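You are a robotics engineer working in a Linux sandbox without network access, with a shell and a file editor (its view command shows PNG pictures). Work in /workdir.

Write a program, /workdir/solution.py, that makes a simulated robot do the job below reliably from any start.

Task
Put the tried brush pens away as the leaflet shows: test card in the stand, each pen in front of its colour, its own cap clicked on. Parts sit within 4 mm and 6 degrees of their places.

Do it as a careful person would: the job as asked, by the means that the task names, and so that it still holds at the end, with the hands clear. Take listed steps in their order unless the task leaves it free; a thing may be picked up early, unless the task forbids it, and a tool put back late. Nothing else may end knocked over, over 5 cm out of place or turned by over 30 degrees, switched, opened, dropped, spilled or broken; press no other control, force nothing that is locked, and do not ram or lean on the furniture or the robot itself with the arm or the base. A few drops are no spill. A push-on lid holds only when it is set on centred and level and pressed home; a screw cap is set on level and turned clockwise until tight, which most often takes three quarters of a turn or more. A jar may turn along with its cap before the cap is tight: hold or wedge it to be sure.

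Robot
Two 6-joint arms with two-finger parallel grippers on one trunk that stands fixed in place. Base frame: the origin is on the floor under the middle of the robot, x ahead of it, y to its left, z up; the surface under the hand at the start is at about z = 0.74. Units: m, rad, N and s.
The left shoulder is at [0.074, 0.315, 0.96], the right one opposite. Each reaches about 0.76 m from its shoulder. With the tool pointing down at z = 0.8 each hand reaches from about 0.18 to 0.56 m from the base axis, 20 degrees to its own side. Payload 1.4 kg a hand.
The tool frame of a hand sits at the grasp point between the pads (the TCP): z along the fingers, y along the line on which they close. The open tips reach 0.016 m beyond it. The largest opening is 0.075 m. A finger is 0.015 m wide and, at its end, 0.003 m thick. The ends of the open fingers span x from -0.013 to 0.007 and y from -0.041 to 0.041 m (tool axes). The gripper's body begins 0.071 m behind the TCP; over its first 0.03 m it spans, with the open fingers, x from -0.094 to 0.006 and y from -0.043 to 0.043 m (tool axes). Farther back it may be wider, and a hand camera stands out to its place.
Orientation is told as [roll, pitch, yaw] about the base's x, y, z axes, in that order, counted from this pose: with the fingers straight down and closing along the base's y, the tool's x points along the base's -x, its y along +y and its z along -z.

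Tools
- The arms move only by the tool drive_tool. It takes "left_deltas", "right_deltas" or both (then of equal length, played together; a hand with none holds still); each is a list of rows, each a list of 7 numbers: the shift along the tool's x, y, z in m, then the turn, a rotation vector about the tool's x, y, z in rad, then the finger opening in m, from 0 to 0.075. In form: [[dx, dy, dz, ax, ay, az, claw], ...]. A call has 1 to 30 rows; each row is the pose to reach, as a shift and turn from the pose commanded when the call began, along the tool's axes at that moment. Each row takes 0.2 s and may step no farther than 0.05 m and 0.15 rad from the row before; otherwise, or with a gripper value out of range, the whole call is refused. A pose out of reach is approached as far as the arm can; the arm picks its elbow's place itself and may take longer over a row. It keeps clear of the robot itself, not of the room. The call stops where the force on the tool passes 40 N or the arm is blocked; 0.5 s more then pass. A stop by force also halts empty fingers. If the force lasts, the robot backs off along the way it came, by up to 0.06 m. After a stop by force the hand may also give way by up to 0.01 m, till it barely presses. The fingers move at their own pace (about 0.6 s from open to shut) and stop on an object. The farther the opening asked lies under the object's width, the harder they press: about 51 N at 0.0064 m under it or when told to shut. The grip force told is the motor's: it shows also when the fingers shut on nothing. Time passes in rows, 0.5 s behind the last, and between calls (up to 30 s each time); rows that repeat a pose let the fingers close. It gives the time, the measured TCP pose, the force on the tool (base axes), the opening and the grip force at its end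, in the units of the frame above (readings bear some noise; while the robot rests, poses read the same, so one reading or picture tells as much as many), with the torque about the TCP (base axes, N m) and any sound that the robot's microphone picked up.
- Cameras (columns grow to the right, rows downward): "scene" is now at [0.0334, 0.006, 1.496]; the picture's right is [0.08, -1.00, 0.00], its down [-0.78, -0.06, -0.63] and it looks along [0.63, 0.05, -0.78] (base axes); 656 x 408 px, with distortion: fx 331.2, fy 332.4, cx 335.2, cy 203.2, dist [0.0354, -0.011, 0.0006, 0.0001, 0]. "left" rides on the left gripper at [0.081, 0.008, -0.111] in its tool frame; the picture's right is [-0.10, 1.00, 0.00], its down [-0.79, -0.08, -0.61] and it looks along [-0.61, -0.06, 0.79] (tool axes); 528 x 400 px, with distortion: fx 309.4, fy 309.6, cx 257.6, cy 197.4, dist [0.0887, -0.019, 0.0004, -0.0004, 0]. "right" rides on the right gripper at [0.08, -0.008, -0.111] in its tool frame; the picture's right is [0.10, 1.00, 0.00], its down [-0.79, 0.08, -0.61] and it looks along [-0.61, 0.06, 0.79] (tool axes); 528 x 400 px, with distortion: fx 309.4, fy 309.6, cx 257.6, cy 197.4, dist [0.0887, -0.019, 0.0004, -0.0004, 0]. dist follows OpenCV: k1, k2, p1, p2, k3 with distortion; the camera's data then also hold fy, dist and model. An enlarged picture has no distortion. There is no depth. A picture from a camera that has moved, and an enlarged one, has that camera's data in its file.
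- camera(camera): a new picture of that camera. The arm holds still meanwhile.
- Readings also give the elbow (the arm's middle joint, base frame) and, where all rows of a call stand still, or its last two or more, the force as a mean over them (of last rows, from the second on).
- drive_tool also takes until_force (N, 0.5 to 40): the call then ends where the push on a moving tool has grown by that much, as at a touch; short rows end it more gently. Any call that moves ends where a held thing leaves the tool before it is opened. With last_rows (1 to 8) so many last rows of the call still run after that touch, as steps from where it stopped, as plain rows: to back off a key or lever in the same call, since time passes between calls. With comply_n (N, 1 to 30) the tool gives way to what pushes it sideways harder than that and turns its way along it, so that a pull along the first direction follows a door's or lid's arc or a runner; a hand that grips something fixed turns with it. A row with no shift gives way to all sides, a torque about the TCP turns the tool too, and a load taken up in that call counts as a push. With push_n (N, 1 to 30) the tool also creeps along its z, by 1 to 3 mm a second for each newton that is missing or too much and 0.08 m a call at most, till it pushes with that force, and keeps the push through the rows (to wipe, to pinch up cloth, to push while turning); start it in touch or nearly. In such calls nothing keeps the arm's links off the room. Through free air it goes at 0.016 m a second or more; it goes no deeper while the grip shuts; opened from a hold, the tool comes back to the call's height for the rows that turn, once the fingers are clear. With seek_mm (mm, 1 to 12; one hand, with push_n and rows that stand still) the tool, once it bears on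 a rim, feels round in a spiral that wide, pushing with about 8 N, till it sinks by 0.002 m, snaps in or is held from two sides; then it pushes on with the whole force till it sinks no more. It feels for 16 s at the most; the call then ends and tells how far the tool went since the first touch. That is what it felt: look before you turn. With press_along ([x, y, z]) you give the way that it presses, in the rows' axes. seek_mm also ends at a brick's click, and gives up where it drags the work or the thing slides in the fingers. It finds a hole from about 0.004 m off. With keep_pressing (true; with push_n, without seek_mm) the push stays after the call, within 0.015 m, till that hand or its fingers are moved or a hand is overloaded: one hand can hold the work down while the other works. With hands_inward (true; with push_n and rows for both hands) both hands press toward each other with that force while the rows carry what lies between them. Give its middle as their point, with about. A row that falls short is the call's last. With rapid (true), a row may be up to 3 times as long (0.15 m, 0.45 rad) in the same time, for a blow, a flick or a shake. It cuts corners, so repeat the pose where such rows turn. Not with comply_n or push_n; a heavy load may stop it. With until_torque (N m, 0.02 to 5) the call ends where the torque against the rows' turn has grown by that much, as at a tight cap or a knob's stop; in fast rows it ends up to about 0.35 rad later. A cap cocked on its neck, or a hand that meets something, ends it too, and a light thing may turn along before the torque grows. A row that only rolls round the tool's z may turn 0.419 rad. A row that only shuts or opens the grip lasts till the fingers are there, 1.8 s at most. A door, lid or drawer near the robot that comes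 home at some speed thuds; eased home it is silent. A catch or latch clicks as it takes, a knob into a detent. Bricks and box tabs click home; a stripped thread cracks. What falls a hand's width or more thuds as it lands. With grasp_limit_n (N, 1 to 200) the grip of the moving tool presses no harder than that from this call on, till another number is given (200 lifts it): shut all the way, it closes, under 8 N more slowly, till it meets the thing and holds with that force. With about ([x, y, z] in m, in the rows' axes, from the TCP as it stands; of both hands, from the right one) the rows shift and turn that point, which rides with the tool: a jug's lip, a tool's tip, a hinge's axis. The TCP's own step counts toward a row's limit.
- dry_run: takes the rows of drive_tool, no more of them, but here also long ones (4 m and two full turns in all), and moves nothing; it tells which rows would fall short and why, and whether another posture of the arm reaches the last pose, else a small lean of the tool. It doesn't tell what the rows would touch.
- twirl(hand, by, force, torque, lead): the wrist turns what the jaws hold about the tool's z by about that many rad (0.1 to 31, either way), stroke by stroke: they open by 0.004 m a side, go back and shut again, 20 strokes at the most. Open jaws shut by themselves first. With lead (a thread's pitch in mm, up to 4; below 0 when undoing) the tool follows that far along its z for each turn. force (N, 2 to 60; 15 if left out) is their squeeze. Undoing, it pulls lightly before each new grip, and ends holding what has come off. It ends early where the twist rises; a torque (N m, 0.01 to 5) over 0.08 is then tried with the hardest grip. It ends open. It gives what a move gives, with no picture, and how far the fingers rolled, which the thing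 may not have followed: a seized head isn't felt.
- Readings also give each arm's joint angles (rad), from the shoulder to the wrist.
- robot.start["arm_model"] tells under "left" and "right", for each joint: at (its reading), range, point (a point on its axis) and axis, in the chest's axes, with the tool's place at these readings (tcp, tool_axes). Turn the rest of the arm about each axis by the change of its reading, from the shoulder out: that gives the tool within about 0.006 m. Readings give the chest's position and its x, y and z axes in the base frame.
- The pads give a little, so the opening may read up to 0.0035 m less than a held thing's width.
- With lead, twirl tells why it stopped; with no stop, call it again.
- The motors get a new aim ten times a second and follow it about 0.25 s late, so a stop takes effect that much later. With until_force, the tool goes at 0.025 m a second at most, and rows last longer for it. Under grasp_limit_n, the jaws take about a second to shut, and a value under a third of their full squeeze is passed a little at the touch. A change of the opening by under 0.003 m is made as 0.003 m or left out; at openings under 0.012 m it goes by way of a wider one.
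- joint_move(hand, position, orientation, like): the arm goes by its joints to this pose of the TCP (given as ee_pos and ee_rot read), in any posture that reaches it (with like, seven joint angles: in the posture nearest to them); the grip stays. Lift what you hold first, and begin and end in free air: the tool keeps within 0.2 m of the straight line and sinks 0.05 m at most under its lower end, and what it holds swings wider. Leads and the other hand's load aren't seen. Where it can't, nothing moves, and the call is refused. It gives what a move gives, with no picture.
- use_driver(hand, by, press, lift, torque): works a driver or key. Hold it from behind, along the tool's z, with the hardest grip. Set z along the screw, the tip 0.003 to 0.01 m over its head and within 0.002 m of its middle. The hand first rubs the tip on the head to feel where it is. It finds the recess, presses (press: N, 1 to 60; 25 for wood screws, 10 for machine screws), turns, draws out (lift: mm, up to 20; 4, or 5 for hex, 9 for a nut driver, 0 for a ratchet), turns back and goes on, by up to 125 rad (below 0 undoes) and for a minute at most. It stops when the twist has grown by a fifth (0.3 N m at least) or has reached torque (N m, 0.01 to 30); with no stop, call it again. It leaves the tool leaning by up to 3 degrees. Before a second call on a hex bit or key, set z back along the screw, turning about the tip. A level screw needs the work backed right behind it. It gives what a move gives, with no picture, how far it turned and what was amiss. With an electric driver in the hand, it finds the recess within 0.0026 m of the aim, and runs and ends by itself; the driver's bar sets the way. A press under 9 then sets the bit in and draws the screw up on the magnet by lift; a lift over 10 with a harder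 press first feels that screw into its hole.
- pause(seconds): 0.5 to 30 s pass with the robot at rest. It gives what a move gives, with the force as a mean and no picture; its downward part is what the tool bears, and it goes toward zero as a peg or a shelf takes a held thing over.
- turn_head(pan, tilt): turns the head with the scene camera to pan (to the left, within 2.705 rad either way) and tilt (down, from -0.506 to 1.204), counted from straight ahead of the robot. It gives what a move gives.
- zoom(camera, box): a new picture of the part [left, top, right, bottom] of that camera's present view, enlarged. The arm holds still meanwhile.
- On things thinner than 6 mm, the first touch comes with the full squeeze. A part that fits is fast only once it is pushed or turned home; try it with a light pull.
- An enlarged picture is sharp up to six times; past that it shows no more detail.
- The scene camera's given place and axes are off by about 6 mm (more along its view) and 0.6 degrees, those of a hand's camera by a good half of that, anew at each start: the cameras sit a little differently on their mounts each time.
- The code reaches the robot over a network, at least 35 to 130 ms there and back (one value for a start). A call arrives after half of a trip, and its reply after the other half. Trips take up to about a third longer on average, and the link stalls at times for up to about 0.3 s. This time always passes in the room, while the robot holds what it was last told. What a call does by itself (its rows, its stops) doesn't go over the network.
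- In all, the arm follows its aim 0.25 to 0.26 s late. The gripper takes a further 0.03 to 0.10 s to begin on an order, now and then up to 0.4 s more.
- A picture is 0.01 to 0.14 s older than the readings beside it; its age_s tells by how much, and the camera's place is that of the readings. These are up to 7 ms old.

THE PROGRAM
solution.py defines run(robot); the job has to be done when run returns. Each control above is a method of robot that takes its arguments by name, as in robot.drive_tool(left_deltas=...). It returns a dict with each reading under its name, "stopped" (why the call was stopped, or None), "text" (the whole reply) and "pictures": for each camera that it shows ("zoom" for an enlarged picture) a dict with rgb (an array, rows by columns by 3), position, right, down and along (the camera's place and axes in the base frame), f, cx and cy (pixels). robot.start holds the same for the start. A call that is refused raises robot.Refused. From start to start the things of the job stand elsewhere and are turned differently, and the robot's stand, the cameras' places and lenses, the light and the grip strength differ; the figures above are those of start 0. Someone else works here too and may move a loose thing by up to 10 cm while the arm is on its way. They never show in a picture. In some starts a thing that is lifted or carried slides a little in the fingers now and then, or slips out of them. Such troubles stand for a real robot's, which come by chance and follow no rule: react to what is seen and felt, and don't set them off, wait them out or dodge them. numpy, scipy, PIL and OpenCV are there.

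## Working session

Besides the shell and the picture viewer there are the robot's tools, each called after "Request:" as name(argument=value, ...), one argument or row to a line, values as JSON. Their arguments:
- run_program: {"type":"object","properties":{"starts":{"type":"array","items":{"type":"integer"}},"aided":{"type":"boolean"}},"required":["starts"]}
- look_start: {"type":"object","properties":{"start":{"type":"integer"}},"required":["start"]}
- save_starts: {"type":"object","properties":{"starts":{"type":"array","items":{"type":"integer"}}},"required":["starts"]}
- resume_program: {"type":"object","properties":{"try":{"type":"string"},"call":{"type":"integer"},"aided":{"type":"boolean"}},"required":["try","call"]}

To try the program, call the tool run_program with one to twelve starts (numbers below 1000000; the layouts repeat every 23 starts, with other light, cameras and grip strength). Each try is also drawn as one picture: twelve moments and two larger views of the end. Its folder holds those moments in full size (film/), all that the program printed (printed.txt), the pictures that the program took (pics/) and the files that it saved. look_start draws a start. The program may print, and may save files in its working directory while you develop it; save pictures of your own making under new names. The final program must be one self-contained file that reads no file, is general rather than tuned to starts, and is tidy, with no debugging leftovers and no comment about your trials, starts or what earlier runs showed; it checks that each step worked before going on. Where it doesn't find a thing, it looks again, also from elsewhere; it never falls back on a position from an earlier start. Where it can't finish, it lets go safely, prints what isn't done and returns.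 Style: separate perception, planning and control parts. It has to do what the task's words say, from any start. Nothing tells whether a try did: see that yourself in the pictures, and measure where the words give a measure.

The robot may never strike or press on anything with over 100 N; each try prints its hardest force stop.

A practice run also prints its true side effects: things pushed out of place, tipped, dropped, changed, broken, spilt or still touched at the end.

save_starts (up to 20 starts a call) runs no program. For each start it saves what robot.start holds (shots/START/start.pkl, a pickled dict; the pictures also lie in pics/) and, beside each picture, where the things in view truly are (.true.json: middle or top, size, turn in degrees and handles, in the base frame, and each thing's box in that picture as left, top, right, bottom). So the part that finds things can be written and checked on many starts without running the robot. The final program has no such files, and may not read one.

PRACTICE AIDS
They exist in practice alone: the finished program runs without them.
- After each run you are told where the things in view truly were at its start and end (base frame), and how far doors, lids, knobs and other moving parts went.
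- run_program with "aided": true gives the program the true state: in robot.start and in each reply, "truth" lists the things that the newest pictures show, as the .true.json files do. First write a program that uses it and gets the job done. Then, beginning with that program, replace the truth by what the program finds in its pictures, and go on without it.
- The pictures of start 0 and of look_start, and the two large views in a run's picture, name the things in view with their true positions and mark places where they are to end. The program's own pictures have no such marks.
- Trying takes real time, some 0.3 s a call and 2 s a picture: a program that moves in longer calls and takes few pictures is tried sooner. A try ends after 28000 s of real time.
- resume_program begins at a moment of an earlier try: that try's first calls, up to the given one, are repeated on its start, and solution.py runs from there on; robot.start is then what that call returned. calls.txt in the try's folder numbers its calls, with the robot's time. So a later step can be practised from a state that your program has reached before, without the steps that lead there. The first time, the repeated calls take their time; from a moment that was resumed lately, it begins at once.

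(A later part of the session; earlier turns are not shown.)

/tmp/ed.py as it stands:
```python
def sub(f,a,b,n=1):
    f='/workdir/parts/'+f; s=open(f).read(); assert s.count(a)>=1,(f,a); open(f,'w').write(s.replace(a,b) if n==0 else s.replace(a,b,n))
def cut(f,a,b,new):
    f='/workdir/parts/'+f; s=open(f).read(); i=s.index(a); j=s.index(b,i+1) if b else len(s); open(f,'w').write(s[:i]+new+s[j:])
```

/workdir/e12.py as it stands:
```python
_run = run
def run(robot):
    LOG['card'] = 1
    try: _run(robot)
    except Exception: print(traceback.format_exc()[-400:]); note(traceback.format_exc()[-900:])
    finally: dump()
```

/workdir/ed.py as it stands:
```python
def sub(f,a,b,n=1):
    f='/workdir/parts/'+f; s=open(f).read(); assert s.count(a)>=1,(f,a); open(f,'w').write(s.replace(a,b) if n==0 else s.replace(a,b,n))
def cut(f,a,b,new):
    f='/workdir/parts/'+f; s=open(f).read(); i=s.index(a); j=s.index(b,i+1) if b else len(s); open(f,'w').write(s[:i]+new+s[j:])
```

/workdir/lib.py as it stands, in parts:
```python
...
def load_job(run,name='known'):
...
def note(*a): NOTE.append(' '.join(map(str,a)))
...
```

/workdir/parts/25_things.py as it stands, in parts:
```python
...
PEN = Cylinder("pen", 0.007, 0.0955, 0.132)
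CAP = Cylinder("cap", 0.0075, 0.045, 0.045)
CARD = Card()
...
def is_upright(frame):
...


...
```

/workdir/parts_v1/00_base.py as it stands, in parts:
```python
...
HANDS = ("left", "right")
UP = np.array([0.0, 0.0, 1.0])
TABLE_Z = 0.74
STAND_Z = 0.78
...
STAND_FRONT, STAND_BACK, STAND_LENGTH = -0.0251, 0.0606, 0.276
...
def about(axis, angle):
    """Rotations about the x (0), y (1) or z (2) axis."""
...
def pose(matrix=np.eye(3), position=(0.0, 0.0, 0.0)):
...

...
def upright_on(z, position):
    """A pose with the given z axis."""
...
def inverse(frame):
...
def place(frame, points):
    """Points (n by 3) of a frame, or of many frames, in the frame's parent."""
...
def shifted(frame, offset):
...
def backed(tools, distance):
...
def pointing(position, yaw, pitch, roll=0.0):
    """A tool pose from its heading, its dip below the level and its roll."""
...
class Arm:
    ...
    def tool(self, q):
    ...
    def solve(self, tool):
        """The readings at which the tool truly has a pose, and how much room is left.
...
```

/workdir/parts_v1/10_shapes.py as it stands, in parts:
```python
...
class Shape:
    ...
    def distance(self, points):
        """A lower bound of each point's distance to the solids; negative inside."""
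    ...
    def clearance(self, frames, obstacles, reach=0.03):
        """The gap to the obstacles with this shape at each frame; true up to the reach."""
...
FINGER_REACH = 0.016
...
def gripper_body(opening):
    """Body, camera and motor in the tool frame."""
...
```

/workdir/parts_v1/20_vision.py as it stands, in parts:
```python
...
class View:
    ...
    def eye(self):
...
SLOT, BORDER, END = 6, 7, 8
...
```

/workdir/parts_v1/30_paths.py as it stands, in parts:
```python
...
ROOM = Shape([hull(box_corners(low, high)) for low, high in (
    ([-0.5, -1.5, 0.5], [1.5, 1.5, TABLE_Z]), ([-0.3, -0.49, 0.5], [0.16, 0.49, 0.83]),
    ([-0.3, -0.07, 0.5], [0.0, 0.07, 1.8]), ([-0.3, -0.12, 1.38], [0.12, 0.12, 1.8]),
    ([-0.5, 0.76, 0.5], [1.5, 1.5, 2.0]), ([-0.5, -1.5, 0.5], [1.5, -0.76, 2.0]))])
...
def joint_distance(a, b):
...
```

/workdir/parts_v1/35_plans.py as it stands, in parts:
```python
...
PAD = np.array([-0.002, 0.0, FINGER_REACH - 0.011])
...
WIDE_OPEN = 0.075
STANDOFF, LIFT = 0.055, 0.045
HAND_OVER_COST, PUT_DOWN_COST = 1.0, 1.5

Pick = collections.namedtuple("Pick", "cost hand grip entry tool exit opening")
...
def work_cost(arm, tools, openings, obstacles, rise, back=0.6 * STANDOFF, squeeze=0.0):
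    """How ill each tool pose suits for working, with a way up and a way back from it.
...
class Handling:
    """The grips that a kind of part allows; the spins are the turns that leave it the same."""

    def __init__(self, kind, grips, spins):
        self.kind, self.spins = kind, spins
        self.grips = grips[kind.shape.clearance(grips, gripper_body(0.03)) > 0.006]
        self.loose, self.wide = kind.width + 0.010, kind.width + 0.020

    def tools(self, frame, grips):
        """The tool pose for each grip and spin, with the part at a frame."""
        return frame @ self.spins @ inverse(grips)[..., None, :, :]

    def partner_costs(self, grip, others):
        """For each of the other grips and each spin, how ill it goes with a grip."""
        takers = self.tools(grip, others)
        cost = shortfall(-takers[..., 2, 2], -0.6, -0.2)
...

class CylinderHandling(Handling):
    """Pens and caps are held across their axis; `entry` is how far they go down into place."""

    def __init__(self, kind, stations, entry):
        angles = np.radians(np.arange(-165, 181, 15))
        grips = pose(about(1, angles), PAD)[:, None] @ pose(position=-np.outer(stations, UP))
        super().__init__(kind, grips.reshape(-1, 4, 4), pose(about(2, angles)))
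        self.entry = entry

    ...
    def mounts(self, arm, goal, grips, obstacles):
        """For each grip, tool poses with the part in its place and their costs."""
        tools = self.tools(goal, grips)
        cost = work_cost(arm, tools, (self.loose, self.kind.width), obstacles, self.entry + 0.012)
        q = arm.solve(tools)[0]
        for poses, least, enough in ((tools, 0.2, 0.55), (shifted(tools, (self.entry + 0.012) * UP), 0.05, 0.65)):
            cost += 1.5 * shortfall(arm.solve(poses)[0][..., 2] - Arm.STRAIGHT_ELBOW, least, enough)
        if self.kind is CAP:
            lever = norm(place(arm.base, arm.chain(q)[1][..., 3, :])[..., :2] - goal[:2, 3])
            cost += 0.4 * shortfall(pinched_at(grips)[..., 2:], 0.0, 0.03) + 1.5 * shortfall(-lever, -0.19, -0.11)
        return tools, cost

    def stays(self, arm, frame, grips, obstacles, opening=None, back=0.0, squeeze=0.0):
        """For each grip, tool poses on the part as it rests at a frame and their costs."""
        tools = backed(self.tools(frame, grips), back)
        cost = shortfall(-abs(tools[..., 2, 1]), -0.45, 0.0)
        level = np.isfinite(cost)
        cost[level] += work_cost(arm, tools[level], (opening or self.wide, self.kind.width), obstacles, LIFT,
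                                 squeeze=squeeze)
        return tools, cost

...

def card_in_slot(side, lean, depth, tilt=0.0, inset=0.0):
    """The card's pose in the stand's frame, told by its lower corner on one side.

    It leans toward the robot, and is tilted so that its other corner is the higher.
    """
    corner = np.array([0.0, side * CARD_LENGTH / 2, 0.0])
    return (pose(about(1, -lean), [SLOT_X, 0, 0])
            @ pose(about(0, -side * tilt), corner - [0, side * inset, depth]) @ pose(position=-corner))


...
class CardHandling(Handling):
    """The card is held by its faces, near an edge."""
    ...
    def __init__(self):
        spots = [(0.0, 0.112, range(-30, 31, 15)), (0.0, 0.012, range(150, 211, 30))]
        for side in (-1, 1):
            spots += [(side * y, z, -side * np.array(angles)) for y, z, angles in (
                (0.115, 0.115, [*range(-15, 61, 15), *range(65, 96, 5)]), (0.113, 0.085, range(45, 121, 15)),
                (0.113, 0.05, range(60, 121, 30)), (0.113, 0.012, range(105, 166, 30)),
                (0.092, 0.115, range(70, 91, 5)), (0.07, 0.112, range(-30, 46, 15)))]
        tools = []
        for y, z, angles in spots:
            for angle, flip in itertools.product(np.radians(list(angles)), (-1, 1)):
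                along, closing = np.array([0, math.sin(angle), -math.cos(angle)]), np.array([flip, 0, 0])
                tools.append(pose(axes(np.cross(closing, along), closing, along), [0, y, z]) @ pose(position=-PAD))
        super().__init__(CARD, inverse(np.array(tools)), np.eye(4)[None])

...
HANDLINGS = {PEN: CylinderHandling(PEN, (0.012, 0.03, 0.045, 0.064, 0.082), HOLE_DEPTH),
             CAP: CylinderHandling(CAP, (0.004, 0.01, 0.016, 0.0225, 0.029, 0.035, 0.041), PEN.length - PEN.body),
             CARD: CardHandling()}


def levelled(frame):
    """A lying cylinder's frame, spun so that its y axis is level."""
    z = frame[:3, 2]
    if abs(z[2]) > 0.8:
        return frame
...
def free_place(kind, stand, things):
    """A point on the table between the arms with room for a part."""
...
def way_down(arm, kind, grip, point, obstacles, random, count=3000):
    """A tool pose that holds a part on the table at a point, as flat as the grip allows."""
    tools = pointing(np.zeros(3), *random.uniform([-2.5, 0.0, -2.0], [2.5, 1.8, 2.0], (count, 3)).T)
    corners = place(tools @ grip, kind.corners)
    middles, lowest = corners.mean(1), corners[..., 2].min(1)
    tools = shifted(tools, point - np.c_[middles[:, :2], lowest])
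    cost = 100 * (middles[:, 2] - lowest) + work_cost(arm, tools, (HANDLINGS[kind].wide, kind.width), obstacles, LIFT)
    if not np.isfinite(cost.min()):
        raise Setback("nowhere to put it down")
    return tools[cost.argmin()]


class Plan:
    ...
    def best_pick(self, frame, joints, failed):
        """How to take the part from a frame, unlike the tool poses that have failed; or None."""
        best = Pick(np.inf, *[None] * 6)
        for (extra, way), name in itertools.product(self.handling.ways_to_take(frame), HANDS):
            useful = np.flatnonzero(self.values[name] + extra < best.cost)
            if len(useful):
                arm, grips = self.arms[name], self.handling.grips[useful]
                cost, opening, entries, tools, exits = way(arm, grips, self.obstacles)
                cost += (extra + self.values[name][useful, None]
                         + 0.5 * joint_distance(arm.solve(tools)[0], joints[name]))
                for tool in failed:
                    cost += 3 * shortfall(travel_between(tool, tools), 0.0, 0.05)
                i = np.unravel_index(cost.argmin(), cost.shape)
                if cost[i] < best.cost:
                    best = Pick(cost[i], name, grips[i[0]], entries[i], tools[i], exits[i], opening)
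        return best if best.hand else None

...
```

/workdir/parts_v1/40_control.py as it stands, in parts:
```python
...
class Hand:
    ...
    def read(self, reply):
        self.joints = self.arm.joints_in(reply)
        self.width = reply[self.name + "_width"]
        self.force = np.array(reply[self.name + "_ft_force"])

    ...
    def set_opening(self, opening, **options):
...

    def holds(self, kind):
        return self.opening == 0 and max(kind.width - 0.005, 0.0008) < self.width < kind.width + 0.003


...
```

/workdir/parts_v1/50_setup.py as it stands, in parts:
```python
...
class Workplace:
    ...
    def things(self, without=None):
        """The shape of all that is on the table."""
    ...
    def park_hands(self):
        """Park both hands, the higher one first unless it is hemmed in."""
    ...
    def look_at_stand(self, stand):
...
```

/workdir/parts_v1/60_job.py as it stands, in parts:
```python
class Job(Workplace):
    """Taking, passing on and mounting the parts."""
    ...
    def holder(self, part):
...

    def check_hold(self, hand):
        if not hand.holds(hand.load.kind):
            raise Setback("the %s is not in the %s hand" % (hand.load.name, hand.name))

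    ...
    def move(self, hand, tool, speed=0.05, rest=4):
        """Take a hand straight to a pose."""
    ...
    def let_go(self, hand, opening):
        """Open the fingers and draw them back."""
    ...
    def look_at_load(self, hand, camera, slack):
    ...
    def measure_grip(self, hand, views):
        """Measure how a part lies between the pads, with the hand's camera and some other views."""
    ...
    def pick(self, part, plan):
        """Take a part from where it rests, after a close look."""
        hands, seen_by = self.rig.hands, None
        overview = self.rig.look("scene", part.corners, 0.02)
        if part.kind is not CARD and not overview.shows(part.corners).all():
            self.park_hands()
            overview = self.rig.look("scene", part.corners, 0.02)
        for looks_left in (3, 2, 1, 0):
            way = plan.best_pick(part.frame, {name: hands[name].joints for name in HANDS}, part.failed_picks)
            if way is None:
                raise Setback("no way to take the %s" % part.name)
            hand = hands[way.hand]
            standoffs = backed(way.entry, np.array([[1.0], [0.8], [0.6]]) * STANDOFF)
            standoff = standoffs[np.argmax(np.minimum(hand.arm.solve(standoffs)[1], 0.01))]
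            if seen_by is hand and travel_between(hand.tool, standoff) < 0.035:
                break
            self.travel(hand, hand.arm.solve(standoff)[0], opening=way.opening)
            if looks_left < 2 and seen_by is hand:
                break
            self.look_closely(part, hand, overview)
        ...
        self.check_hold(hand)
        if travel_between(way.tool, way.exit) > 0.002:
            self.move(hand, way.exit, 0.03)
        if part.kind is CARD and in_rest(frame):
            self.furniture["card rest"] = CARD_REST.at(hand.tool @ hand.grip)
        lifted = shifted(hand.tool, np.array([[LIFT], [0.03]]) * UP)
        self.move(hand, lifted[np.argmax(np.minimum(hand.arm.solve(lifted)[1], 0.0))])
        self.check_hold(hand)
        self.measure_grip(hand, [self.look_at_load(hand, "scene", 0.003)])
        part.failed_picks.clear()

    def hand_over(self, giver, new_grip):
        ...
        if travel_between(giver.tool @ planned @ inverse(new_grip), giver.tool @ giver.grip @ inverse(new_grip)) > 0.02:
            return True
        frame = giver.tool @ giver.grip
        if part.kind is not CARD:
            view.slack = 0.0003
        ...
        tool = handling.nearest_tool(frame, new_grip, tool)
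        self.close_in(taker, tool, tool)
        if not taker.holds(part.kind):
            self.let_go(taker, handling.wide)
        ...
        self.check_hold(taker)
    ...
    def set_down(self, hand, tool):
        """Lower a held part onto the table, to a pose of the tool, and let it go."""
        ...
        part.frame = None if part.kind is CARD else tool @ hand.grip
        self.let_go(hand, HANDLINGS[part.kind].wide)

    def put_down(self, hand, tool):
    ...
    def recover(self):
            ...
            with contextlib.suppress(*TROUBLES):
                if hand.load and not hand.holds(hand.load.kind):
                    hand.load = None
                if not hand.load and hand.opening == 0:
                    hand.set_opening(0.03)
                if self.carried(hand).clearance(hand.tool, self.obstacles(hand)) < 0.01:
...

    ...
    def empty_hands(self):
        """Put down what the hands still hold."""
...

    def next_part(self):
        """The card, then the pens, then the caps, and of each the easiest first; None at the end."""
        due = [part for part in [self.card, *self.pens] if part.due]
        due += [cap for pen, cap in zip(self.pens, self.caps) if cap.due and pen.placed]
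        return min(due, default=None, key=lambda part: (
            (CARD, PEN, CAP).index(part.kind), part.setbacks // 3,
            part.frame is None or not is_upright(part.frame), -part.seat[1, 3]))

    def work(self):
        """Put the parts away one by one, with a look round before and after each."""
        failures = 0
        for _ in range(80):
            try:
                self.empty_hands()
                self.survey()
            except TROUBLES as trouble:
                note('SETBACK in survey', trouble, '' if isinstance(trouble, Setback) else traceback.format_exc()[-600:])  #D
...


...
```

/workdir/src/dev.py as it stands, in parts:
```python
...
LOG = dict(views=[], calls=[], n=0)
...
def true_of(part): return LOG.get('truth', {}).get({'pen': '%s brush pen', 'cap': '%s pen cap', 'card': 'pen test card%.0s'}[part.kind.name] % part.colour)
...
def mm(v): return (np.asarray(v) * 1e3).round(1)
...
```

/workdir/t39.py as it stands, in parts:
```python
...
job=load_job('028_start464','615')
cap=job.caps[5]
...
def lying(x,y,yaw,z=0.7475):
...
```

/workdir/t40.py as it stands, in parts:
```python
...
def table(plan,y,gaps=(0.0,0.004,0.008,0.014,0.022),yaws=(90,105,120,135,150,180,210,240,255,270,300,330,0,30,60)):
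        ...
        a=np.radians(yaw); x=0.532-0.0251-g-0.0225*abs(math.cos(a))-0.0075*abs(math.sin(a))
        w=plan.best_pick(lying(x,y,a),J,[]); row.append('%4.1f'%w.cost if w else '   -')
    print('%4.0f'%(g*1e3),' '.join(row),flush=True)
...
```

```bash
cd /workdir && cat > p.py <<'EOF'
from ed import *
f='35_plans.py'
sub(f,"HAND_OVER_COST, PUT_DOWN_COST = 1.0, 1.5","HAND_OVER_COST, PUT_DOWN_COST, BY_ENDS_COST = 1.0, 1.5, 3.5")
sub(f,'''    """The grips that a kind of part allows; the spins are the turns that leave it the same."""

    def __init__(self, kind, grips, spins):
        self.kind, self.spins = kind, spins
        self.grips = grips[kind.shape.clearance(grips, gripper_body(0.03)) > 0.006]
        self.loose, self.wide = kind.width + 0.010, kind.width + 0.020
''','''    """The grips that a kind of part allows, and its width in them; the spins are the turns that leave it the same."""

    def __init__(self, kind, grips, width, spins):
        self.kind, self.spins = kind, spins
        self.grips = grips[kind.shape.clearance(grips, gripper_body(0.03)) > 0.006]
        self.width, self.loose, self.wide = width, width + 0.010, width + 0.020
''')
# the part that rests is common to both ways of holding a cylinder
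s=open('parts/'+f).read()
i=s.index("    def stays(self, arm, frame"); j=s.index("def card_in_slot")
rest=s[i:j]; s=s[:i].rstrip()+"\n\n\n@@END@@"+s[j:]
rest=rest.replace("self.kind.width","self.width")
s=s.replace("class CylinderHandling(Handling):",'''class RoundHandling(Handling):
    """How a pen or cap is taken from where it rests."""

    ANGLES = np.radians(np.arange(-165, 181, 15))

    def __init__(self, kind, grips, width):
        super().__init__(kind, grips.reshape(-1, 4, 4), width, pose(about(2, self.ANGLES)))

'''+rest+"class CylinderHandling(RoundHandling):")
s=s.replace("@@END@@",'''class EndHandling(RoundHandling):
    """A lying cap that is hemmed in may be pinched by its ends, to be put down in the open."""

    def __init__(self):
        middles = PAD + [[aside, 0.0, 0.002] for aside in (-0.004, 0.0, 0.004)]
        turns = pose(about(0, np.radians([-90, 90]))) @ pose(position=-CAP.middle)
        super().__init__(CAP, pose(position=middles)[:, None] @ turns, CAP.length)

    def ways_to_take(self, frame):
        """The fingers may also shut a little askew."""
        middle, ways = pose(position=place(frame, CAP.middle)), []
        for skew in np.radians([0, -12, 12, -24, 24]):
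            turned = middle @ pose(about(2, skew)) @ inverse(middle) @ frame
            ways += [(extra + abs(skew), way) for extra, way in super().ways_to_take(turned)]
        return ways


''')
open('parts/'+f,'w').write(s)
sub(f,'''        angles = np.radians(np.arange(-165, 181, 15))
        grips = pose(about(1, angles), PAD)[:, None] @ pose(position=-np.outer(stations, UP))
        super().__init__(kind, grips.reshape(-1, 4, 4), pose(about(2, angles)))
''','''        grips = pose(about(1, self.ANGLES), PAD)[:, None] @ pose(position=-np.outer(stations, UP))
        super().__init__(kind, grips, kind.width)
''')
sub(f,"(self.loose, self.kind.width)","(self.loose, self.width)")
sub(f,"super().__init__(CARD, inverse(np.array(tools)), np.eye(4)[None])","super().__init__(CARD, inverse(np.array(tools)), CARD.width, np.eye(4)[None])")
sub(f,'''             CARD: CardHandling()}
''','''             CARD: CardHandling()}
BY_ENDS = EndHandling()


def handling_of(kind, grip):
    return BY_ENDS if kind is CAP and abs(grip[1, 2]) > 0.75 else HANDLINGS[kind]
''')
sub(f,'''    cost = 100 * (middles[:, 2] - lowest) + work_cost(arm, tools, (HANDLINGS[kind].wide, kind.width), obstacles, LIFT)
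''','''    handling = handling_of(kind, grip)
    cost = 100 * (middles[:, 2] - lowest) + work_cost(arm, tools, (handling.wide, handling.width), obstacles, LIFT)
''')
cut(f,"        best = Pick(np.inf","                for tool in failed:",'''        options = [(name, self.handling.grips, self.values[name] + extra, way)
                   for extra, way in self.handling.ways_to_take(frame) for name in HANDS]
        if self.handling.kind is CAP and not is_upright(frame):
            values = np.full(len(BY_ENDS.grips), BY_ENDS_COST + self.spot_values.min())
            options += [(name, BY_ENDS.grips, values + extra, way)
                        for extra, way in BY_ENDS.ways_to_take(frame) for name in HANDS]
        best = Pick(np.inf, *[None] * 6)
        for name, grips, values, way in options:
            useful = np.flatnonzero(values < best.cost)
            if len(useful):
                arm, grips = self.arms[name], grips[useful]
                cost, opening, entries, tools, exits = way(arm, grips, self.obstacles)
                cost += values[useful, None] + 0.5 * joint_distance(arm.solve(tools)[0], joints[name])
''')
f='40_control.py'
sub(f,'''    def holds(self, kind):
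        return self.opening == 0 and max(kind.width - 0.005, 0.0008) < self.width < kind.width + 0.003
''','''    def holds(self, width):
        """Whether the shut fingers have stopped on something of a width."""
        return self.opening == 0 and max(width - 0.005, 0.0008) < self.width < width + 0.003
''')
f='60_job.py'
sub(f,'''    def check_hold(self, hand):
        if not hand.holds(hand.load.kind):
''','''    def handling_in(self, hand):
        return handling_of(hand.load.kind, hand.grip)

    def check_hold(self, hand):
        if not hand.holds(self.handling_in(hand).width):
''')
sub(f,"taker.holds(part.kind)","taker.holds(handling.width)")
sub(f,"if hand.load and not hand.holds(hand.load.kind):","if hand.load and not hand.holds(self.handling_in(hand).width):")
sub(f,"hand.set_opening(0.03)","hand.set_opening(min(max(hand.width + 0.015, 0.03), WIDE_OPEN))")
sub(f,'''        self.let_go(hand, HANDLINGS[part.kind].wide)
''','''        self.let_go(hand, self.handling_in(hand).wide)
''')
sub(f,'''            if way is None:
                raise''','''            if way is None:
                part.frame = None
                raise''')
sub(f,'''        self.measure_grip(hand, [self.look_at_load(hand, "scene", 0.003)])
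        part.failed_picks.clear()
''','''        if self.handling_in(hand) is BY_ENDS:
            self.empty_hands()
        else:
            self.measure_grip(hand, [self.look_at_load(hand, "scene", 0.003)])
        part.failed_picks.clear()
''')
cut(f,'''    def next_part(self):''',"    def work(self):",'''    def next_part(self):
        """The card, then the pens, then the caps; None at the end.

        Of the caps, those that stand go first, and then those that might roll against the stand.
        """
        def rank(part):
            known_cap = part.kind is CAP and part.frame is not None
            stands = known_cap and is_upright(part.frame)
            near = known_cap and not stands and self.furniture["stand"].distance(part.corners).min() < 0.03
            return (CARD, PEN, CAP).index(part.kind), part.setbacks // 3, not stands, not near, -part.seat[1, 3]

        due = [part for part in [self.card, *self.pens] if part.due]
        due += [cap for pen, cap in zip(self.pens, self.caps) if cap.due and pen.placed]
        return min(due, default=None, key=rank)

''')
EOF
python3 p.py && ./build.sh final && python3 names.py && grep -n "holds(\|def is_upright" -A1 parts/*.py | grep -v "^--" | cut -c1-150 | head -20
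sed -i "s/row.append('%4.1f'%w.cost if w else '   -')/row.append(('%4.1f'%w.cost if abs(w.grip[1,2])<0.75 else 'e%3.0f'%w.cost) if w else '   -')/" t40.py; time OMP_NUM_THREADS=1 python3 t40.py
```

```text
undefined []
unused ['run', '__add__', '_']
unknown attrs set()
long []
parts/20_vision.py:62:    def holds(self, pixels, border=2.0):
parts/20_vision.py-63-        return ((pixels > border) & (pixels < self.size - 1 - border)).all(-1)
parts/20_vision.py:67:        return (self.holds(self.project(points)) & (self.local(points)[:, 2] > 0.02)
parts/20_vision.py-68-                & ~self.screen.hides(self.eye, points, margin))
parts/25_things.py:331:def is_upright(frame):
parts/25_things.py-332-    return frame[2, 2] > 0.8
parts/40_control.py:150:    def holds(self, width):
parts/40_control.py-151-        """Whether the shut fingers have stopped on something of a width."""
parts/60_job.py:28:        if not hand.holds(self.handling_in(hand).width):
parts/60_job.py-29-            raise Setback("the %s is not in the %s hand" % (hand.load.name, hand.name))
parts/60_job.py:279:        if not taker.holds(handling.width):
parts/60_job.py-280-            self.let_go(taker, handling.wide)
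parts/60_job.py:449:                if hand.load and not hand.holds(self.handling_in(hand).width):
parts/60_job.py-450-                    hand.load = None
[ 0.5319 -0.0152  0.78  ] {'pen rest': array([0.494 , 0.2963, 0.74  ]), 'peg board': array([ 0.448, -0.17 ,  0.74 ])}
plan 1.6438708305358887
y -0.02 rows gap (0.0, 0.004, 0.008, 0.014, 0.022)
       90  105  120  135  150  180  210  240  255  270  300  330    0   30   60
   0    - e 10  7.3  4.4  4.3  5.3  5.7 e  8 e 10    -  7.1  6.1  5.8  5.8  6.6
   4 e  9 e  6 e  7  4.4  4.3  5.1  5.6 e  7 e  7 e  9  6.6  6.0  5.6  5.7  6.1
   8 e  6 e  6 e  6  4.4  4.3  5.0  5.5 e  6 e  6 e  6 e  6  6.0  5.5  5.6  5.9
  14 e  6 e  6  3.2  4.4  4.3  5.0  5.4 e  6 e  6 e  6  4.6  6.0  5.5  5.5  5.7
  22 e  6 e  6  2.6  4.4  2.9  4.0  4.2  5.3 e  6 e  6  3.9  4.2  4.8  3.7  5.6
y -0.085 rows gap (0.0, 0.004, 0.008)
       90  105  120  135  150  180  210  240  255  270  300  330    0   30   60
   0    - e 11  4.6  4.4  4.5  5.5 e 10 e 10 e 11    -  6.4  6.2  6.0 e 10 e 10
   4 e 11 e 11  4.5  3.1  4.4  5.0 e  9 e 10 e 10 e 11  6.2  6.1  5.6 e  9 e 10
   8    -  7.7  4.5  3.0  4.4  5.3 e  9 e 10 e 11    -  6.1  6.0  5.9 e  9 e 10
real	0m52.485s
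user	0m44.910s
sys	0m4.477s
```

```bash
cd /workdir && cat > p.py <<'EOF'
from ed import *
sub('35_plans.py',"middles = PAD + [[aside, 0.0, 0.002] for aside in (-0.004, 0.0, 0.004)]","middles = PAD + [[aside, 0.0, 0.005] for aside in np.linspace(-0.004, 0.004, 5)]")
EOF
python3 p.py; cat > a.py <<'EOF'
exec(open('t40.py').read().split("if __name__")[0])
table(plan,-0.02,gaps=(-0.002,0.0,0.004)); table(plan,-0.085,gaps=(-0.002,0.0,0.004,0.008)); table(plan,0.09,gaps=(0.0,0.004))
for y,yaw,g in ((-0.02,90,0),(-0.02,105,0),(-0.085,105,0),(-0.085,90,0.004),(-0.02,90,0.02)):
    a=np.radians(yaw); x=0.532-0.0251-g-0.0225*abs(math.cos(a))-0.0075*abs(math.sin(a)); f=lying(x,y,a); t=time.time()
    w=plan.best_pick(f,J,[])
    if w:
        tips=place(w.tool,[[xx,s*w.opening/2,FINGER_REACH] for xx in (0.008,-0.012) for s in (-1,1)])
        print(y,yaw,w.hand,mm(w.opening),'z',w.tool[:3,2].round(2),'x',w.tool[:3,0].round(2),'mid',mm(place(w.grip,CAP.middle)),'low',mm(tips[:,2].min()-0.74),'wall',mm(job.stand[0,3]-0.0251-tips[:,0].max()),'%.1fs'%(time.time()-t))
        grip=inverse(w.tool)@f; point=free_place(CAP,job.stand,job.things(cap))
        T=way_down(job.rig.hands[w.hand].arm,CAP,grip,point,ROOM+job.things(cap),job.random); print('   down',mm(place(T@grip,CAP.middle)),(T@grip)[:3,2].round(2),T[:3,2].round(2), handling_of(CAP,grip) is BY_ENDS)
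EOF
OMP_NUM_THREADS=1 python3 a.py
```

```text
Traceback (most recent call last):
  File "/workdir/a.py", line 1, in <module>
    exec(open('t40.py').read().split("if __name__")[0])
    ~~~~^^^^^^^^^^^^^^^^^^^^^^^^^^^^^^^^^^^^^^^^^^^^^^^
  File "<string>", line 1
    exec(open('t39.py').read().split("
                                     ^
SyntaxError: unterminated string literal (detected at line 1)
```

```bash
cd /workdir && sed -i "1s/.*/exec(open('t40.py').read().rsplit('if __name__',1)[0])/" a.py && OMP_NUM_THREADS=1 python3 a.py
```

```text
[ 0.5319 -0.0152  0.78  ] {'pen rest': array([0.494 , 0.2963, 0.74  ]), 'peg board': array([ 0.448, -0.17 ,  0.74 ])}
plan 1.3723804950714111
y -0.02 rows gap (-0.002, 0.0, 0.004)
       90  105  120  135  150  180  210  240  255  270  300  330    0   30   60
  -2 e 10 e  7 e  7  4.4  4.3  5.4  5.8 e  7 e  8 e 10 e  7  6.1  5.9  5.9 e  7
   0 e  8 e  7 e  6  4.4  4.3  5.3  5.7 e  7 e  7 e  8 e  6  6.1  5.8  5.8 e  7
   4 e  6 e  6 e  6  4.4  4.3  5.1  5.6 e  6 e  6 e  6 e  6  6.0  5.6  5.7  6.1
y -0.085 rows gap (-0.002, 0.0, 0.004, 0.008)
       90  105  120  135  150  180  210  240  255  270  300  330    0   30   60
  -2 e 11 e  9  4.7  4.4  4.5  5.6 e 10 e 10 e 10 e 11  6.5  6.2  6.1 e 10 e 10
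   0 e 11 e  9  4.6  4.4  4.5  5.5 e  9 e 10 e 10 e 11  6.4  6.2  6.0 e  9 e 10
   4 e  9 e  9  4.5  3.1  4.4  5.0 e  7 e  9 e 10 e  9  6.2  6.1  5.6 e  7 e  9
   8 e  9  7.7  4.5  3.0  4.4  5.3 e  7 e  8 e  9 e  9  6.1  6.0  5.9 e  7 e  8
y 0.09 rows gap (0.0, 0.004)
       90  105  120  135  150  180  210  240  255  270  300  330    0   30   60
   0 e  9 e  7 e  6 e  8 e  7  5.4  5.5  5.8 e  6 e  9 e  6  5.9  5.7  5.6  5.9
   4 e  6 e  6 e  6 e  7 e  7  5.2  5.4  5.7 e  6 e  6 e  6  5.7  5.5  5.6  5.7
-0.02 90 right 63.0 z [ 0.71  0.   -0.71] x [-0.71  0.   -0.71] mid [-4.  0. 10.] low -1.7 wall 1.1 0.5s
   down [331.9  -0.  749.8] [-0.23  0.97 -0.01] [ 0.4   0.09 -0.91] True
-0.02 105 right 63.0 z [ 0.71  0.04 -0.71] x [-0.71 -0.04 -0.71] mid [ 0.  0. 10.] low 1.1 wall 2.2 0.5s
   down [331.9  -0.  749.5] [-0.99 -0.13  0.02] [ 0.07  0.5  -0.87] True
-0.085 105 right 56.0 z [ 0.71  0.04 -0.71] x [-0.71 -0.04 -0.71] mid [ 2.  0. 10.] low 2.6 wall 1.0 0.6s
   down [331.9  -0.  748.9] [-0.94  0.35 -0.  ] [ 0.33  0.44 -0.84] True
-0.085 90 right 56.0 z [ 0.71  0.   -0.71] x [-0.71  0.   -0.71] mid [ 2.  0. 10.] low 2.6 wall 0.9 0.5s
   down [331.9  -0.  748.2] [-1.    0.01  0.  ] [ 0.    0.65 -0.76] True
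-0.02 90 right 63.0 z [ 0.71  0.   -0.71] x [-0.71  0.   -0.71] mid [ 2.  0. 10.] low 1.1 wall 15.5 0.4s
   down [331.9  -0.  749.7] [-0.31  0.95 -0.  ] [ 0.4   0.12 -0.91] True
```

```bash
cd /workdir && cat > e15.py <<'EOF'
_pick = Job.pick
PLANT = dict(k=0)
def plant(self, part):
    hand = self.holder(part); k = PLANT['k']; PLANT['k'] += 1
    yaw, push = [(90, True), (112, False), (270, True), (248, False)][k % 4]
    a = np.radians(yaw); axis = np.array([math.cos(a), math.sin(a), 0]); obstacles = ROOM + self.things(part)
    for gap_ in ((0.012,) if push else (0.001, 0.004, 0.008)) + (0.02,):
      for y in np.roll([-0.07, -0.01, 0.05, -0.11, 0.09], -k):
        mid = np.array([STAND_FRONT - gap_ - 0.0225 * abs(axis[0]) - 0.0075 * abs(axis[1]), y, 0.7475 - STAND_Z])
        f = self.stand @ upright_on(axis, mid - axis * 0.0225)
        if CAP.shape.clearance(f, self.furniture['peg board']) < 0.012: continue
        tools = f @ pose(about(2, np.radians(np.arange(0, 360, 3)))) @ inverse(hand.grip)
        cost = work_cost(hand.arm, tools, (0.06, 0.045), obstacles, LIFT, squeeze=0.002)
        if np.isfinite(cost.min()): break
      else: continue
      break
    else:
        note('PLANT impossible'); return Job.empty_hands(self)
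    self.set_down(hand, tools[cost.argmin()]); part.frame = None
    if push:
        end = pointing(place(self.stand, [STAND_FRONT - 0.0125, y, 0.7515 - STAND_Z]), 0.0, 0.85) @ pose(position=[0.006, 0, -FINGER_REACH])
        self.move(hand, shifted(hand.tool, [-0.03, 0, 0.01])); hand.set_opening(0.012)
        self.move(hand, shifted(end, [-0.03, 0, 0.02])); self.move(hand, shifted(end, [-0.025, 0, 0])); self.move(hand, end, 0.01)
        self.move(hand, backed(end, 0.05))
    self.park_hands(); self.look_at_stand(self.stand)
    t = true_of(part); st = LOG['truth'].get('pink pen stand')
    note('PLANTED', part.name, yaw, gap_, y, t and (t['centre'], t.get('turn')), st and st['centre'])
def pick(self, part, plan):
    global BY_ENDS_COST
    if part.kind is CAP and not is_upright(part.frame) and not getattr(part, 'planted', False):
        part.planted = True; BY_ENDS_COST = -4
        self.empty_hands = lambda: plant(self, part)
        try: return _pick(self, part, plan)
        finally: del self.empty_hands; BY_ENDS_COST = 3.5
    return _pick(self, part, plan)
Job.pick = pick
EOF
cat e12.py >> e15.py
cat > p.py <<'EOF'
from ed import *
sub('60_job.py','''        if self.handling_in(hand) is BY_ENDS:
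''','''        if self.handling_in(hand) is BY_ENDS:
            note('  BY ENDS', part.name, mm(hand.width))  #D
''')
EOF
python3 p.py; ./build.sh e15.py 14000 && cp -r parts parts_v2
```

```text
(no output)
```

Request:
run_program(
  starts=[6901,6902,6904,6905,6910,6918],
  aided=true,
)

```text
start 6901: the program ran to its end; ended at 1722 s after 941 calls; force stops 0; side effects: none; picture: runs/033_start6901/film.png
truly, at the start (base frame, m): pen test card middle [0.689, -0.365, 0.808], turned -80.0 degrees; red brush pen middle [0.534, 0.358, 0.76], turned -81.0 degrees; orange brush pen middle [0.559, 0.2, 0.76], turned -81.0 degrees; yellow brush pen middle [0.547, 0.279, 0.76], turned -81.0 degrees; green brush pen middle [0.527, 0.397, 0.76], turned -81.0 degrees; blue brush pen middle [0.553, 0.239, 0.76], turned -81.0 degrees; purple brush pen middle [0.54, 0.318, 0.76], turned -81.0 degrees; red pen cap middle [0.42, -0.228, 0.77], turned -94.0 degrees; orange pen cap middle [0.455, -0.182, 0.756], turned -124.0 degrees; yellow pen cap middle [0.424, -0.179, 0.77], turned -94.0 degrees; green pen cap middle [0.459, -0.225, 0.756], turned 33.0 degrees; blue pen cap middle [0.409, -0.124, 0.756], turned 157.0 degrees; purple pen cap middle [0.468, -0.147, 0.756], turned -157.0 degrees; wooden peg board middle [0.449, -0.181, 0.75], turned -94.0 degrees; notched pen rest middle [0.526, 0.295, 0.749], turned -81.0 degrees; pink pen stand middle [0.65, -0.02, 0.76], turned -90.0 degrees
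truly, at the end (base frame, m): pen test card middle [0.676, -0.02, 0.813], turned -90.0 degrees; red brush pen middle [0.631, 0.085, 0.817], turned -140.0 degrees; orange brush pen middle [0.631, 0.043, 0.817], turned -169.0 degrees; yellow brush pen middle [0.632, 0.001, 0.817], turned -168.0 degrees; green brush pen middle [0.632, -0.041, 0.817], turned -166.0 degrees; blue brush pen middle [0.631, -0.082, 0.817], turned -169.0 degrees; purple brush pen middle [0.632, -0.125, 0.817], turned -167.0 degrees; red pen cap middle [0.631, 0.085, 0.87], turned -63.0 degrees; orange pen cap middle [0.631, 0.043, 0.87], turned 6.0 degrees; yellow pen cap middle [0.632, 0.001, 0.87], turned -169.0 degrees; green pen cap middle [0.632, -0.041, 0.87], turned -39.0 degrees; blue pen cap middle [0.631, -0.082, 0.87], turned -4.0 degrees; purple pen cap middle [0.632, -0.125, 0.87], turned -124.0 degrees

start 6902: the program ran to its end; ended at 1514 s after 823 calls; force stops 0; side effects: none; picture: runs/033_start6902/film.png
truly, at the start (base frame, m): pen test card middle [0.719, -0.392, 0.808], turned -76.0 degrees; red brush pen middle [0.463, 0.247, 0.76], turned -98.0 degrees; orange brush pen middle [0.439, 0.088, 0.76], turned -98.0 degrees; yellow brush pen middle [0.451, 0.168, 0.76], turned -98.0 degrees; green brush pen middle [0.469, 0.286, 0.76], turned -98.0 degrees; blue brush pen middle [0.445, 0.128, 0.76], turned -98.0 degrees; purple brush pen middle [0.457, 0.207, 0.76], turned -98.0 degrees; red pen cap middle [0.448, -0.356, 0.77], turned -69.0 degrees; orange pen cap middle [0.476, -0.291, 0.77], turned -69.0 degrees; yellow pen cap middle [0.416, -0.305, 0.756], turned -98.0 degrees; green pen cap middle [0.475, -0.339, 0.756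], turned 45.0 degrees; blue pen cap middle [0.412, -0.263, 0.77], turned -69.0 degrees; purple pen cap middle [0.44, -0.234, 0.756], turned -159.0 degrees; notched pen rest middle [0.437, 0.19, 0.749], turned -98.0 degrees; wooden peg board middle [0.453, -0.3, 0.75], turned -69.0 degrees; pink pen stand middle [0.6, -0.07, 0.76], turned -90.0 degrees
truly, at the end (base frame, m): pen test card middle [0.626, -0.069, 0.813], turned -90.0 degrees; red brush pen middle [0.582, 0.036, 0.817], turned -169.0 degrees; orange brush pen middle [0.582, -0.006, 0.817], turned -150.0 degrees; yellow brush pen middle [0.583, -0.048, 0.817], turned -168.0 degrees; green brush pen middle [0.582, -0.09, 0.817], turned -171.0 degrees; blue brush pen middle [0.582, -0.133, 0.817], turned -154.0 degrees; purple brush pen middle [0.583, -0.175, 0.817], turned -153.0 degrees; red pen cap middle [0.582, 0.036, 0.87], turned -100.0 degrees; orange pen cap middle [0.582, -0.006, 0.87], turned -144.0 degrees; yellow pen cap middle [0.583, -0.048, 0.87], turned 30.0 degrees; green pen cap middle [0.582, -0.09, 0.87], turned 28.0 degrees; blue pen cap middle [0.582, -0.133, 0.87], turned 172.0 degrees; purple pen cap middle [0.583, -0.175, 0.87], turned 133.0 degrees; wooden peg board middle [0.454, -0.301, 0.75], turned -69.0 degrees

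start 6904: the program ran to its end; ended at 1526 s after 816 calls; force stops 0; side effects: none; picture: runs/033_start6904/film.png
truly, at the start (base frame, m): pen test card middle [0.72, -0.322, 0.808], turned -103.0 degrees; red brush pen middle [0.525, 0.34, 0.76], turned -105.0 degrees; orange brush pen middle [0.484, 0.185, 0.76], turned -105.0 degrees; yellow brush pen middle [0.504, 0.263, 0.76], turned -105.0 degrees; green brush pen middle [0.535, 0.379, 0.76], turned -105.0 degrees; blue brush pen middle [0.494, 0.224, 0.76], turned -105.0 degrees; purple brush pen middle [0.515, 0.301, 0.76], turned -105.0 degrees; red pen cap middle [0.431, -0.242, 0.755], turned 97.0 degrees; orange pen cap middle [0.468, -0.179, 0.77], turned -89.0 degrees; yellow pen cap middle [0.419, -0.196, 0.756], turned 116.0 degrees; green pen cap middle [0.468, -0.229, 0.77], turned -89.0 degrees; blue pen cap middle [0.417, -0.13, 0.77], turned -89.0 degrees; purple pen cap middle [0.476, -0.112, 0.755], turned 17.0 degrees; notched pen rest middle [0.492, 0.287, 0.749], turned -105.0 degrees; pink pen stand middle [0.55, -0.02, 0.76], turned -90.0 degrees; wooden peg board middle [0.443, -0.18, 0.75], turned -89.0 degrees
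truly, at the end (base frame, m): pen test card middle [0.578, -0.019, 0.813], turned -90.0 degrees; red brush pen middle [0.532, 0.085, 0.817], turned -153.0 degrees; orange brush pen middle [0.532, 0.044, 0.817], turned -169.0 degrees; yellow brush pen middle [0.532, 0.001, 0.817], turned -154.0 degrees; green brush pen middle [0.532, -0.041, 0.817], turned 178.0 degrees; blue brush pen middle [0.532, -0.083, 0.817], turned -159.0 degrees; purple brush pen middle [0.532, -0.125, 0.817], turned -173.0 degrees; red pen cap middle [0.532, 0.085, 0.87], turned -2.0 degrees; orange pen cap middle [0.532, 0.044, 0.87], turned -104.0 degrees; yellow pen cap middle [0.532, 0.001, 0.87], turned -121.0 degrees; green pen cap middle [0.532, -0.041, 0.87], turned -149.0 degrees; blue pen cap middle [0.532, -0.083, 0.87], turned 165.0 degrees; purple pen cap middle [0.532, -0.125, 0.87], turned -24.0 degrees; notched pen rest middle [0.493, 0.29, 0.749], turned -105.0 degrees

start 6905: the program ran to its end; ended at 1542 s after 828 calls; force stops 0; side effects: none; picture: runs/033_start6905/film.png
truly, at the start (base frame, m): pen test card middle [0.739, -0.351, 0.808], turned -85.0 degrees; red brush pen middle [0.578, 0.38, 0.76], turned -79.0 degrees; orange brush pen middle [0.61, 0.223, 0.76], turned -79.0 degrees; yellow brush pen middle [0.594, 0.302, 0.76], turned -79.0 degrees; green brush pen middle [0.57, 0.419, 0.76], turned -79.0 degrees; blue brush pen middle [0.602, 0.262, 0.76], turned -79.0 degrees; purple brush pen middle [0.586, 0.341, 0.76], turned -79.0 degrees; red pen cap middle [0.492, -0.204, 0.756], turned -55.0 degrees; orange pen cap middle [0.531, -0.161, 0.77], turned -90.0 degrees; yellow pen cap middle [0.481, -0.161, 0.77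], turned -90.0 degrees; green pen cap middle [0.531, -0.211, 0.77], turned -90.0 degrees; blue pen cap middle [0.475, -0.095, 0.756], turned -91.0 degrees; purple pen cap middle [0.521, -0.098, 0.756], turned -22.0 degrees; notched pen rest middle [0.573, 0.318, 0.749], turned -79.0 degrees
truly, at the end (base frame, m): pen test card middle [0.676, -0.02, 0.813], turned -90.0 degrees; red brush pen middle [0.632, 0.085, 0.817], turned -170.0 degrees; orange brush pen middle [0.632, 0.043, 0.817], turned -169.0 degrees; yellow brush pen middle [0.632, 0.001, 0.817], turned -169.0 degrees; green brush pen middle [0.632, -0.041, 0.817], turned -156.0 degrees; blue brush pen middle [0.632, -0.084, 0.817], turned -169.0 degrees; purple brush pen middle [0.632, -0.125, 0.817], turned -170.0 degrees; red pen cap middle [0.632, 0.085, 0.87], turned 24.0 degrees; orange pen cap middle [0.632, 0.043, 0.87], turned -60.0 degrees; yellow pen cap middle [0.632, 0.001, 0.87], turned -30.0 degrees; green pen cap middle [0.632, -0.041, 0.87], turned -151.0 degrees; blue pen cap middle [0.632, -0.084, 0.87], turned 55.0 degrees; purple pen cap middle [0.632, -0.125, 0.87], turned 155.0 degrees

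start 6910: the program ran to its end; ended at 1606 s after 860 calls; force stops 0; side effects: none; picture: runs/033_start6910/film.png
truly, at the start (base frame, m): pen test card middle [0.798, -0.316, 0.808], turned -118.0 degrees; red brush pen middle [0.571, 0.382, 0.76], turned -98.0 degrees; orange brush pen middle [0.549, 0.224, 0.76], turned -98.0 degrees; yellow brush pen middle [0.56, 0.303, 0.76], turned -98.0 degrees; green brush pen middle [0.577, 0.422, 0.76], turned -98.0 degrees; blue brush pen middle [0.555, 0.263, 0.76], turned -98.0 degrees; purple brush pen middle [0.566, 0.343, 0.76], turned -98.0 degrees; red pen cap middle [0.458, -0.268, 0.755], turned -129.0 degrees; orange pen cap middle [0.544, -0.297, 0.755], turned -67.0 degrees; yellow pen cap middle [0.489, -0.246, 0.77], turned -121.0 degrees; green pen cap middle [0.517, -0.325, 0.755], turned 178.0 degrees; blue pen cap middle [0.515, -0.204, 0.77], turned -121.0 degrees; purple pen cap middle [0.558, -0.23, 0.77], turned -121.0 degrees; wooden peg board middle [0.511, -0.259, 0.75], turned -121.0 degrees; notched pen rest middle [0.545, 0.325, 0.749], turned -98.0 degrees
truly, at the end (base frame, m): pen test card middle [0.628, -0.022, 0.813], turned -91.0 degrees; red brush pen middle [0.582, 0.085, 0.817], turned -170.0 degrees; orange brush pen middle [0.581, 0.042, 0.817], turned -138.0 degrees; yellow brush pen middle [0.581, 0.001, 0.817], turned -170.0 degrees; green brush pen middle [0.581, -0.042, 0.817], turned -154.0 degrees; blue brush pen middle [0.58, -0.084, 0.817], turned -151.0 degrees; purple brush pen middle [0.58, -0.125, 0.817], turned 173.0 degrees; red pen cap middle [0.582, 0.085, 0.87], turned -60.0 degrees; orange pen cap middle [0.581, 0.042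, 0.87], turned -30.0 degrees; yellow pen cap middle [0.581, 0.001, 0.87], turned 163.0 degrees; green pen cap middle [0.581, -0.042, 0.87], turned -62.0 degrees; blue pen cap middle [0.58, -0.084, 0.87], turned -166.0 degrees; purple pen cap middle [0.58, -0.125, 0.87], turned -151.0 degrees

start 6918: the program ran to its end; ended at 1597 s after 862 calls; force stops 0; side effects: none; picture: runs/033_start6918/film.png
truly, at the start (base frame, m): pen test card middle [0.599, -0.227, 0.808], turned -97.0 degrees; red brush pen middle [0.485, 0.456, 0.76], turned -63.0 degrees; orange brush pen middle [0.557, 0.313, 0.76], turned -63.0 degrees; yellow brush pen middle [0.521, 0.384, 0.76], turned -63.0 degrees; green brush pen middle [0.467, 0.491, 0.76], turned -63.0 degrees; blue brush pen middle [0.539, 0.348, 0.76], turned -63.0 degrees; purple brush pen middle [0.503, 0.42, 0.76], turned -63.0 degrees; red pen cap middle [0.452, -0.287, 0.77], turned -57.0 degrees; orange pen cap middle [0.471, -0.199, 0.755], turned -90.0 degrees; yellow pen cap middle [0.425, -0.245, 0.77], turned -57.0 degrees; green pen cap middle [0.502, -0.269, 0.756], turned 119.0 degrees; blue pen cap middle [0.349, -0.279, 0.748], turned -127.0 degrees; purple pen cap middle [0.44, -0.176, 0.77], turned -57.0 degrees; wooden peg board middle [0.446, -0.231, 0.75], turned -57.0 degrees; pink pen stand middle [0.55, 0.08, 0.76], turned -90.0 degrees; notched pen rest middle [0.497, 0.394, 0.749], turned -63.0 degrees
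truly, at the end (base frame, m): pen test card middle [0.578, 0.081, 0.813], turned -90.0 degrees; red brush pen middle [0.531, 0.185, 0.817], turned 148.0 degrees; orange brush pen middle [0.532, 0.143, 0.817], turned -123.0 degrees; yellow brush pen middle [0.532, 0.101, 0.817], turned -154.0 degrees; green brush pen middle [0.532, 0.059, 0.817], turned -153.0 degrees; blue brush pen middle [0.532, 0.017, 0.817], turned -152.0 degrees; purple brush pen middle [0.532, -0.025, 0.817], turned -63.0 degrees; red pen cap middle [0.531, 0.185, 0.87], turned 65.0 degrees; orange pen cap middle [0.532, 0.143, 0.87], turned -179.0 degrees; yellow pen cap middle [0.532, 0.101, 0.87], turned -73.0 degrees; green pen cap middle [0.532, 0.059, 0.87], turned -28.0 degrees; blue pen cap middle [0.532, 0.017, 0.87], turned 168.0 degrees; purple pen cap middle [0.532, -0.025, 0.87], turned -58.0 degrees; notched pen rest middle [0.501, 0.385, 0.749], turned -63.0 degrees
```

```bash
cd /workdir; for d in runs/033_*; do echo "== $d $(wc -c < $d/printed.txt)"; grep "PLANT\|BY ENDS\|SETBACK\|NOT SEATED\|Traceback" $d/notes.txt | sed 's/^\(#[0-9]*\) [0-9]*s */\1 /; s/BY ENDS/E/; s/PLANTED/P/; s/ cap//' | cut -c1-110 | tr '\n' ';'; echo; done
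```

```text
== runs/033_start6901 0
#581 E orange 44.3;#593 P orange 90 0.012 -0.07 ([0.599, -0.091, 0.748], None) [0.65, -0.02, 0.76];#612 SETBACK no way to take the orange ;#632 SETBACK no way to take the orange ;#649 SETBACK no way to take the orange ;#669 E green 44.3;#669 PLANT impossible;#734 E blue 44.5;#734 PLANT impossible;#796 E purple 44.3;#796 PLANT impossible;#876 E orange 44.3;
== runs/033_start6902 0
#627 E yellow 44.4;#627 PLANT impossible;#698 E green 44.0;#698 PLANT impossible;#768 E purple 44.4;#768 PLANT impossible;
== runs/033_start6904 0
#516 E purple 44.4;#528 P purple 90 0.012 -0.01 ([0.5, -0.029, 0.747], None) [0.55, -0.02, 0.76];#547 SETBACK no way to take the purple ;#572 E purple 44.2;#601 E red 45.4;#601 PLANT impossible;#668 E yellow 44.4;#680 P yellow 270 0.02 0.05 ([0.499, 0.032, 0.748], None) [0.55, -0.02, 0.76];#704 E yellow 44.4;
== runs/033_start6905 0
#566 E red 44.4;#578 P red 90 0.012 -0.11 ([0.599, -0.134, 0.748], None) [0.65, -0.02, 0.76];#601 E red 44.1;#666 SETBACK the blue is not in the right hand ;#771 E purple 45.2;#771 PLANT impossible;
== runs/033_start6910 0
#621 E red 44.2;#633 P red 90 0.012 -0.07 ([0.523, -0.088, 0.748], None) [0.599, -0.021, 0.76];#662 E red 44.3;#736 E orange 43.9;#736 PLANT impossible;#802 E green 44.5;#802 PLANT impossible;
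== runs/033_start6918 0
#576 E orange 44.4;#588 P orange 90 0.012 -0.07 ([0.499, 0.006, 0.747], None) [0.55, 0.08, 0.76];#611 E orange 44.1;#688 E green 44.7;#694 P green 112 0.008 -0.11 ([0.482, -0.034, 0.748], None) [0.55, 0.08, 0.76];#719 E green 44.4;#798 E blue 44.4;#798 PLANT impossible;
```

```bash
cd /workdir && grep -A3 "PLANTED" runs/033_start6901/notes.txt | cut -c1-120 | head -5; grep "seek orange\|seek purple" runs/033_start6901/notes.txt | tail -6 | cut -c1-100; grep "seek purple" runs/033_start6904/notes.txt | tail -3 | cut -c1-100; cat > a.py <<'EOF'
from lib import *
import re
for run,lo,hi,k in (('033_start6901',594,650,1),('033_start6904',529,565,5)):
    for n in sorted(int(re.findall(r'state_(\d+)',f)[0]) for f in glob.glob('runs/%s/state_[0-9]*'%run)):
        if lo<n<hi:
            job=load_job(run,str(n)); cap=job.caps[k]
            if cap.frame is None: print(n,None); continue
            f=inverse(job.stand)@cap.frame
            print(run[-4:],n,'mid',mm(place(f,CAP.middle)-[STAND_FRONT,0,TABLE_Z-STAND_Z]),'axis',f[:3,2].round(3))
EOF
python3 a.py
```

```text
#593 1090s PLANTED orange cap 90 0.012 -0.07 ([0.599, -0.091, 0.748], None) [0.65, -0.02, 0.76]
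#593 1090s DONE orange cap False ([0.599, -0.091, 0.748], 90)
#594 1090s stand [-0.  -0.1  0. ]
#605 1100s seek orange cap 1.90 err[-1  2  0] tilt 93.4/90
#402 743s seek purple pen 1.87 err[ 2 -1  0] tilt 90.1/90
#605 1100s seek orange cap 1.90 err[-1  2  0] tilt 93.4/90
#625 1131s seek orange cap 1.84 err[-1  2  0] tilt 92.7/90
#645 1162s seek orange cap 1.87 err[-1  2 -2] tilt 90.8/90
#661 1181s seek orange cap 1.88 err[ 0  2 -1] tilt 92.2/90
#813 1472s seek purple cap 1.95 err[0 0 0] tilt 90.7/90
#540 993s seek purple cap 1.77 err[-1 -1  1] tilt 89.5/90
#560 1029s seek purple cap 1.90 err[-2  0  1] tilt 91.5/90
#589 1087s seek purple cap 1.90 err[ 0  2 -1] tilt 89.8/90
6901 605 mid [ -9.  -69.2   8.4] axis [ 0.009  0.998 -0.059]
6901 625 mid [ -9.2 -68.8   7.7] axis [ 0.002  0.999 -0.047]
6901 645 mid [ -8.8 -69.2   6.3] axis [ 0.001  1.    -0.013]
6904 540 mid [-8.1 -9.6  7.8] axis [0.001 1.    0.009]
6904 560 mid [-8.6 -8.7  8.2] axis [-0.003  1.    -0.026]
```

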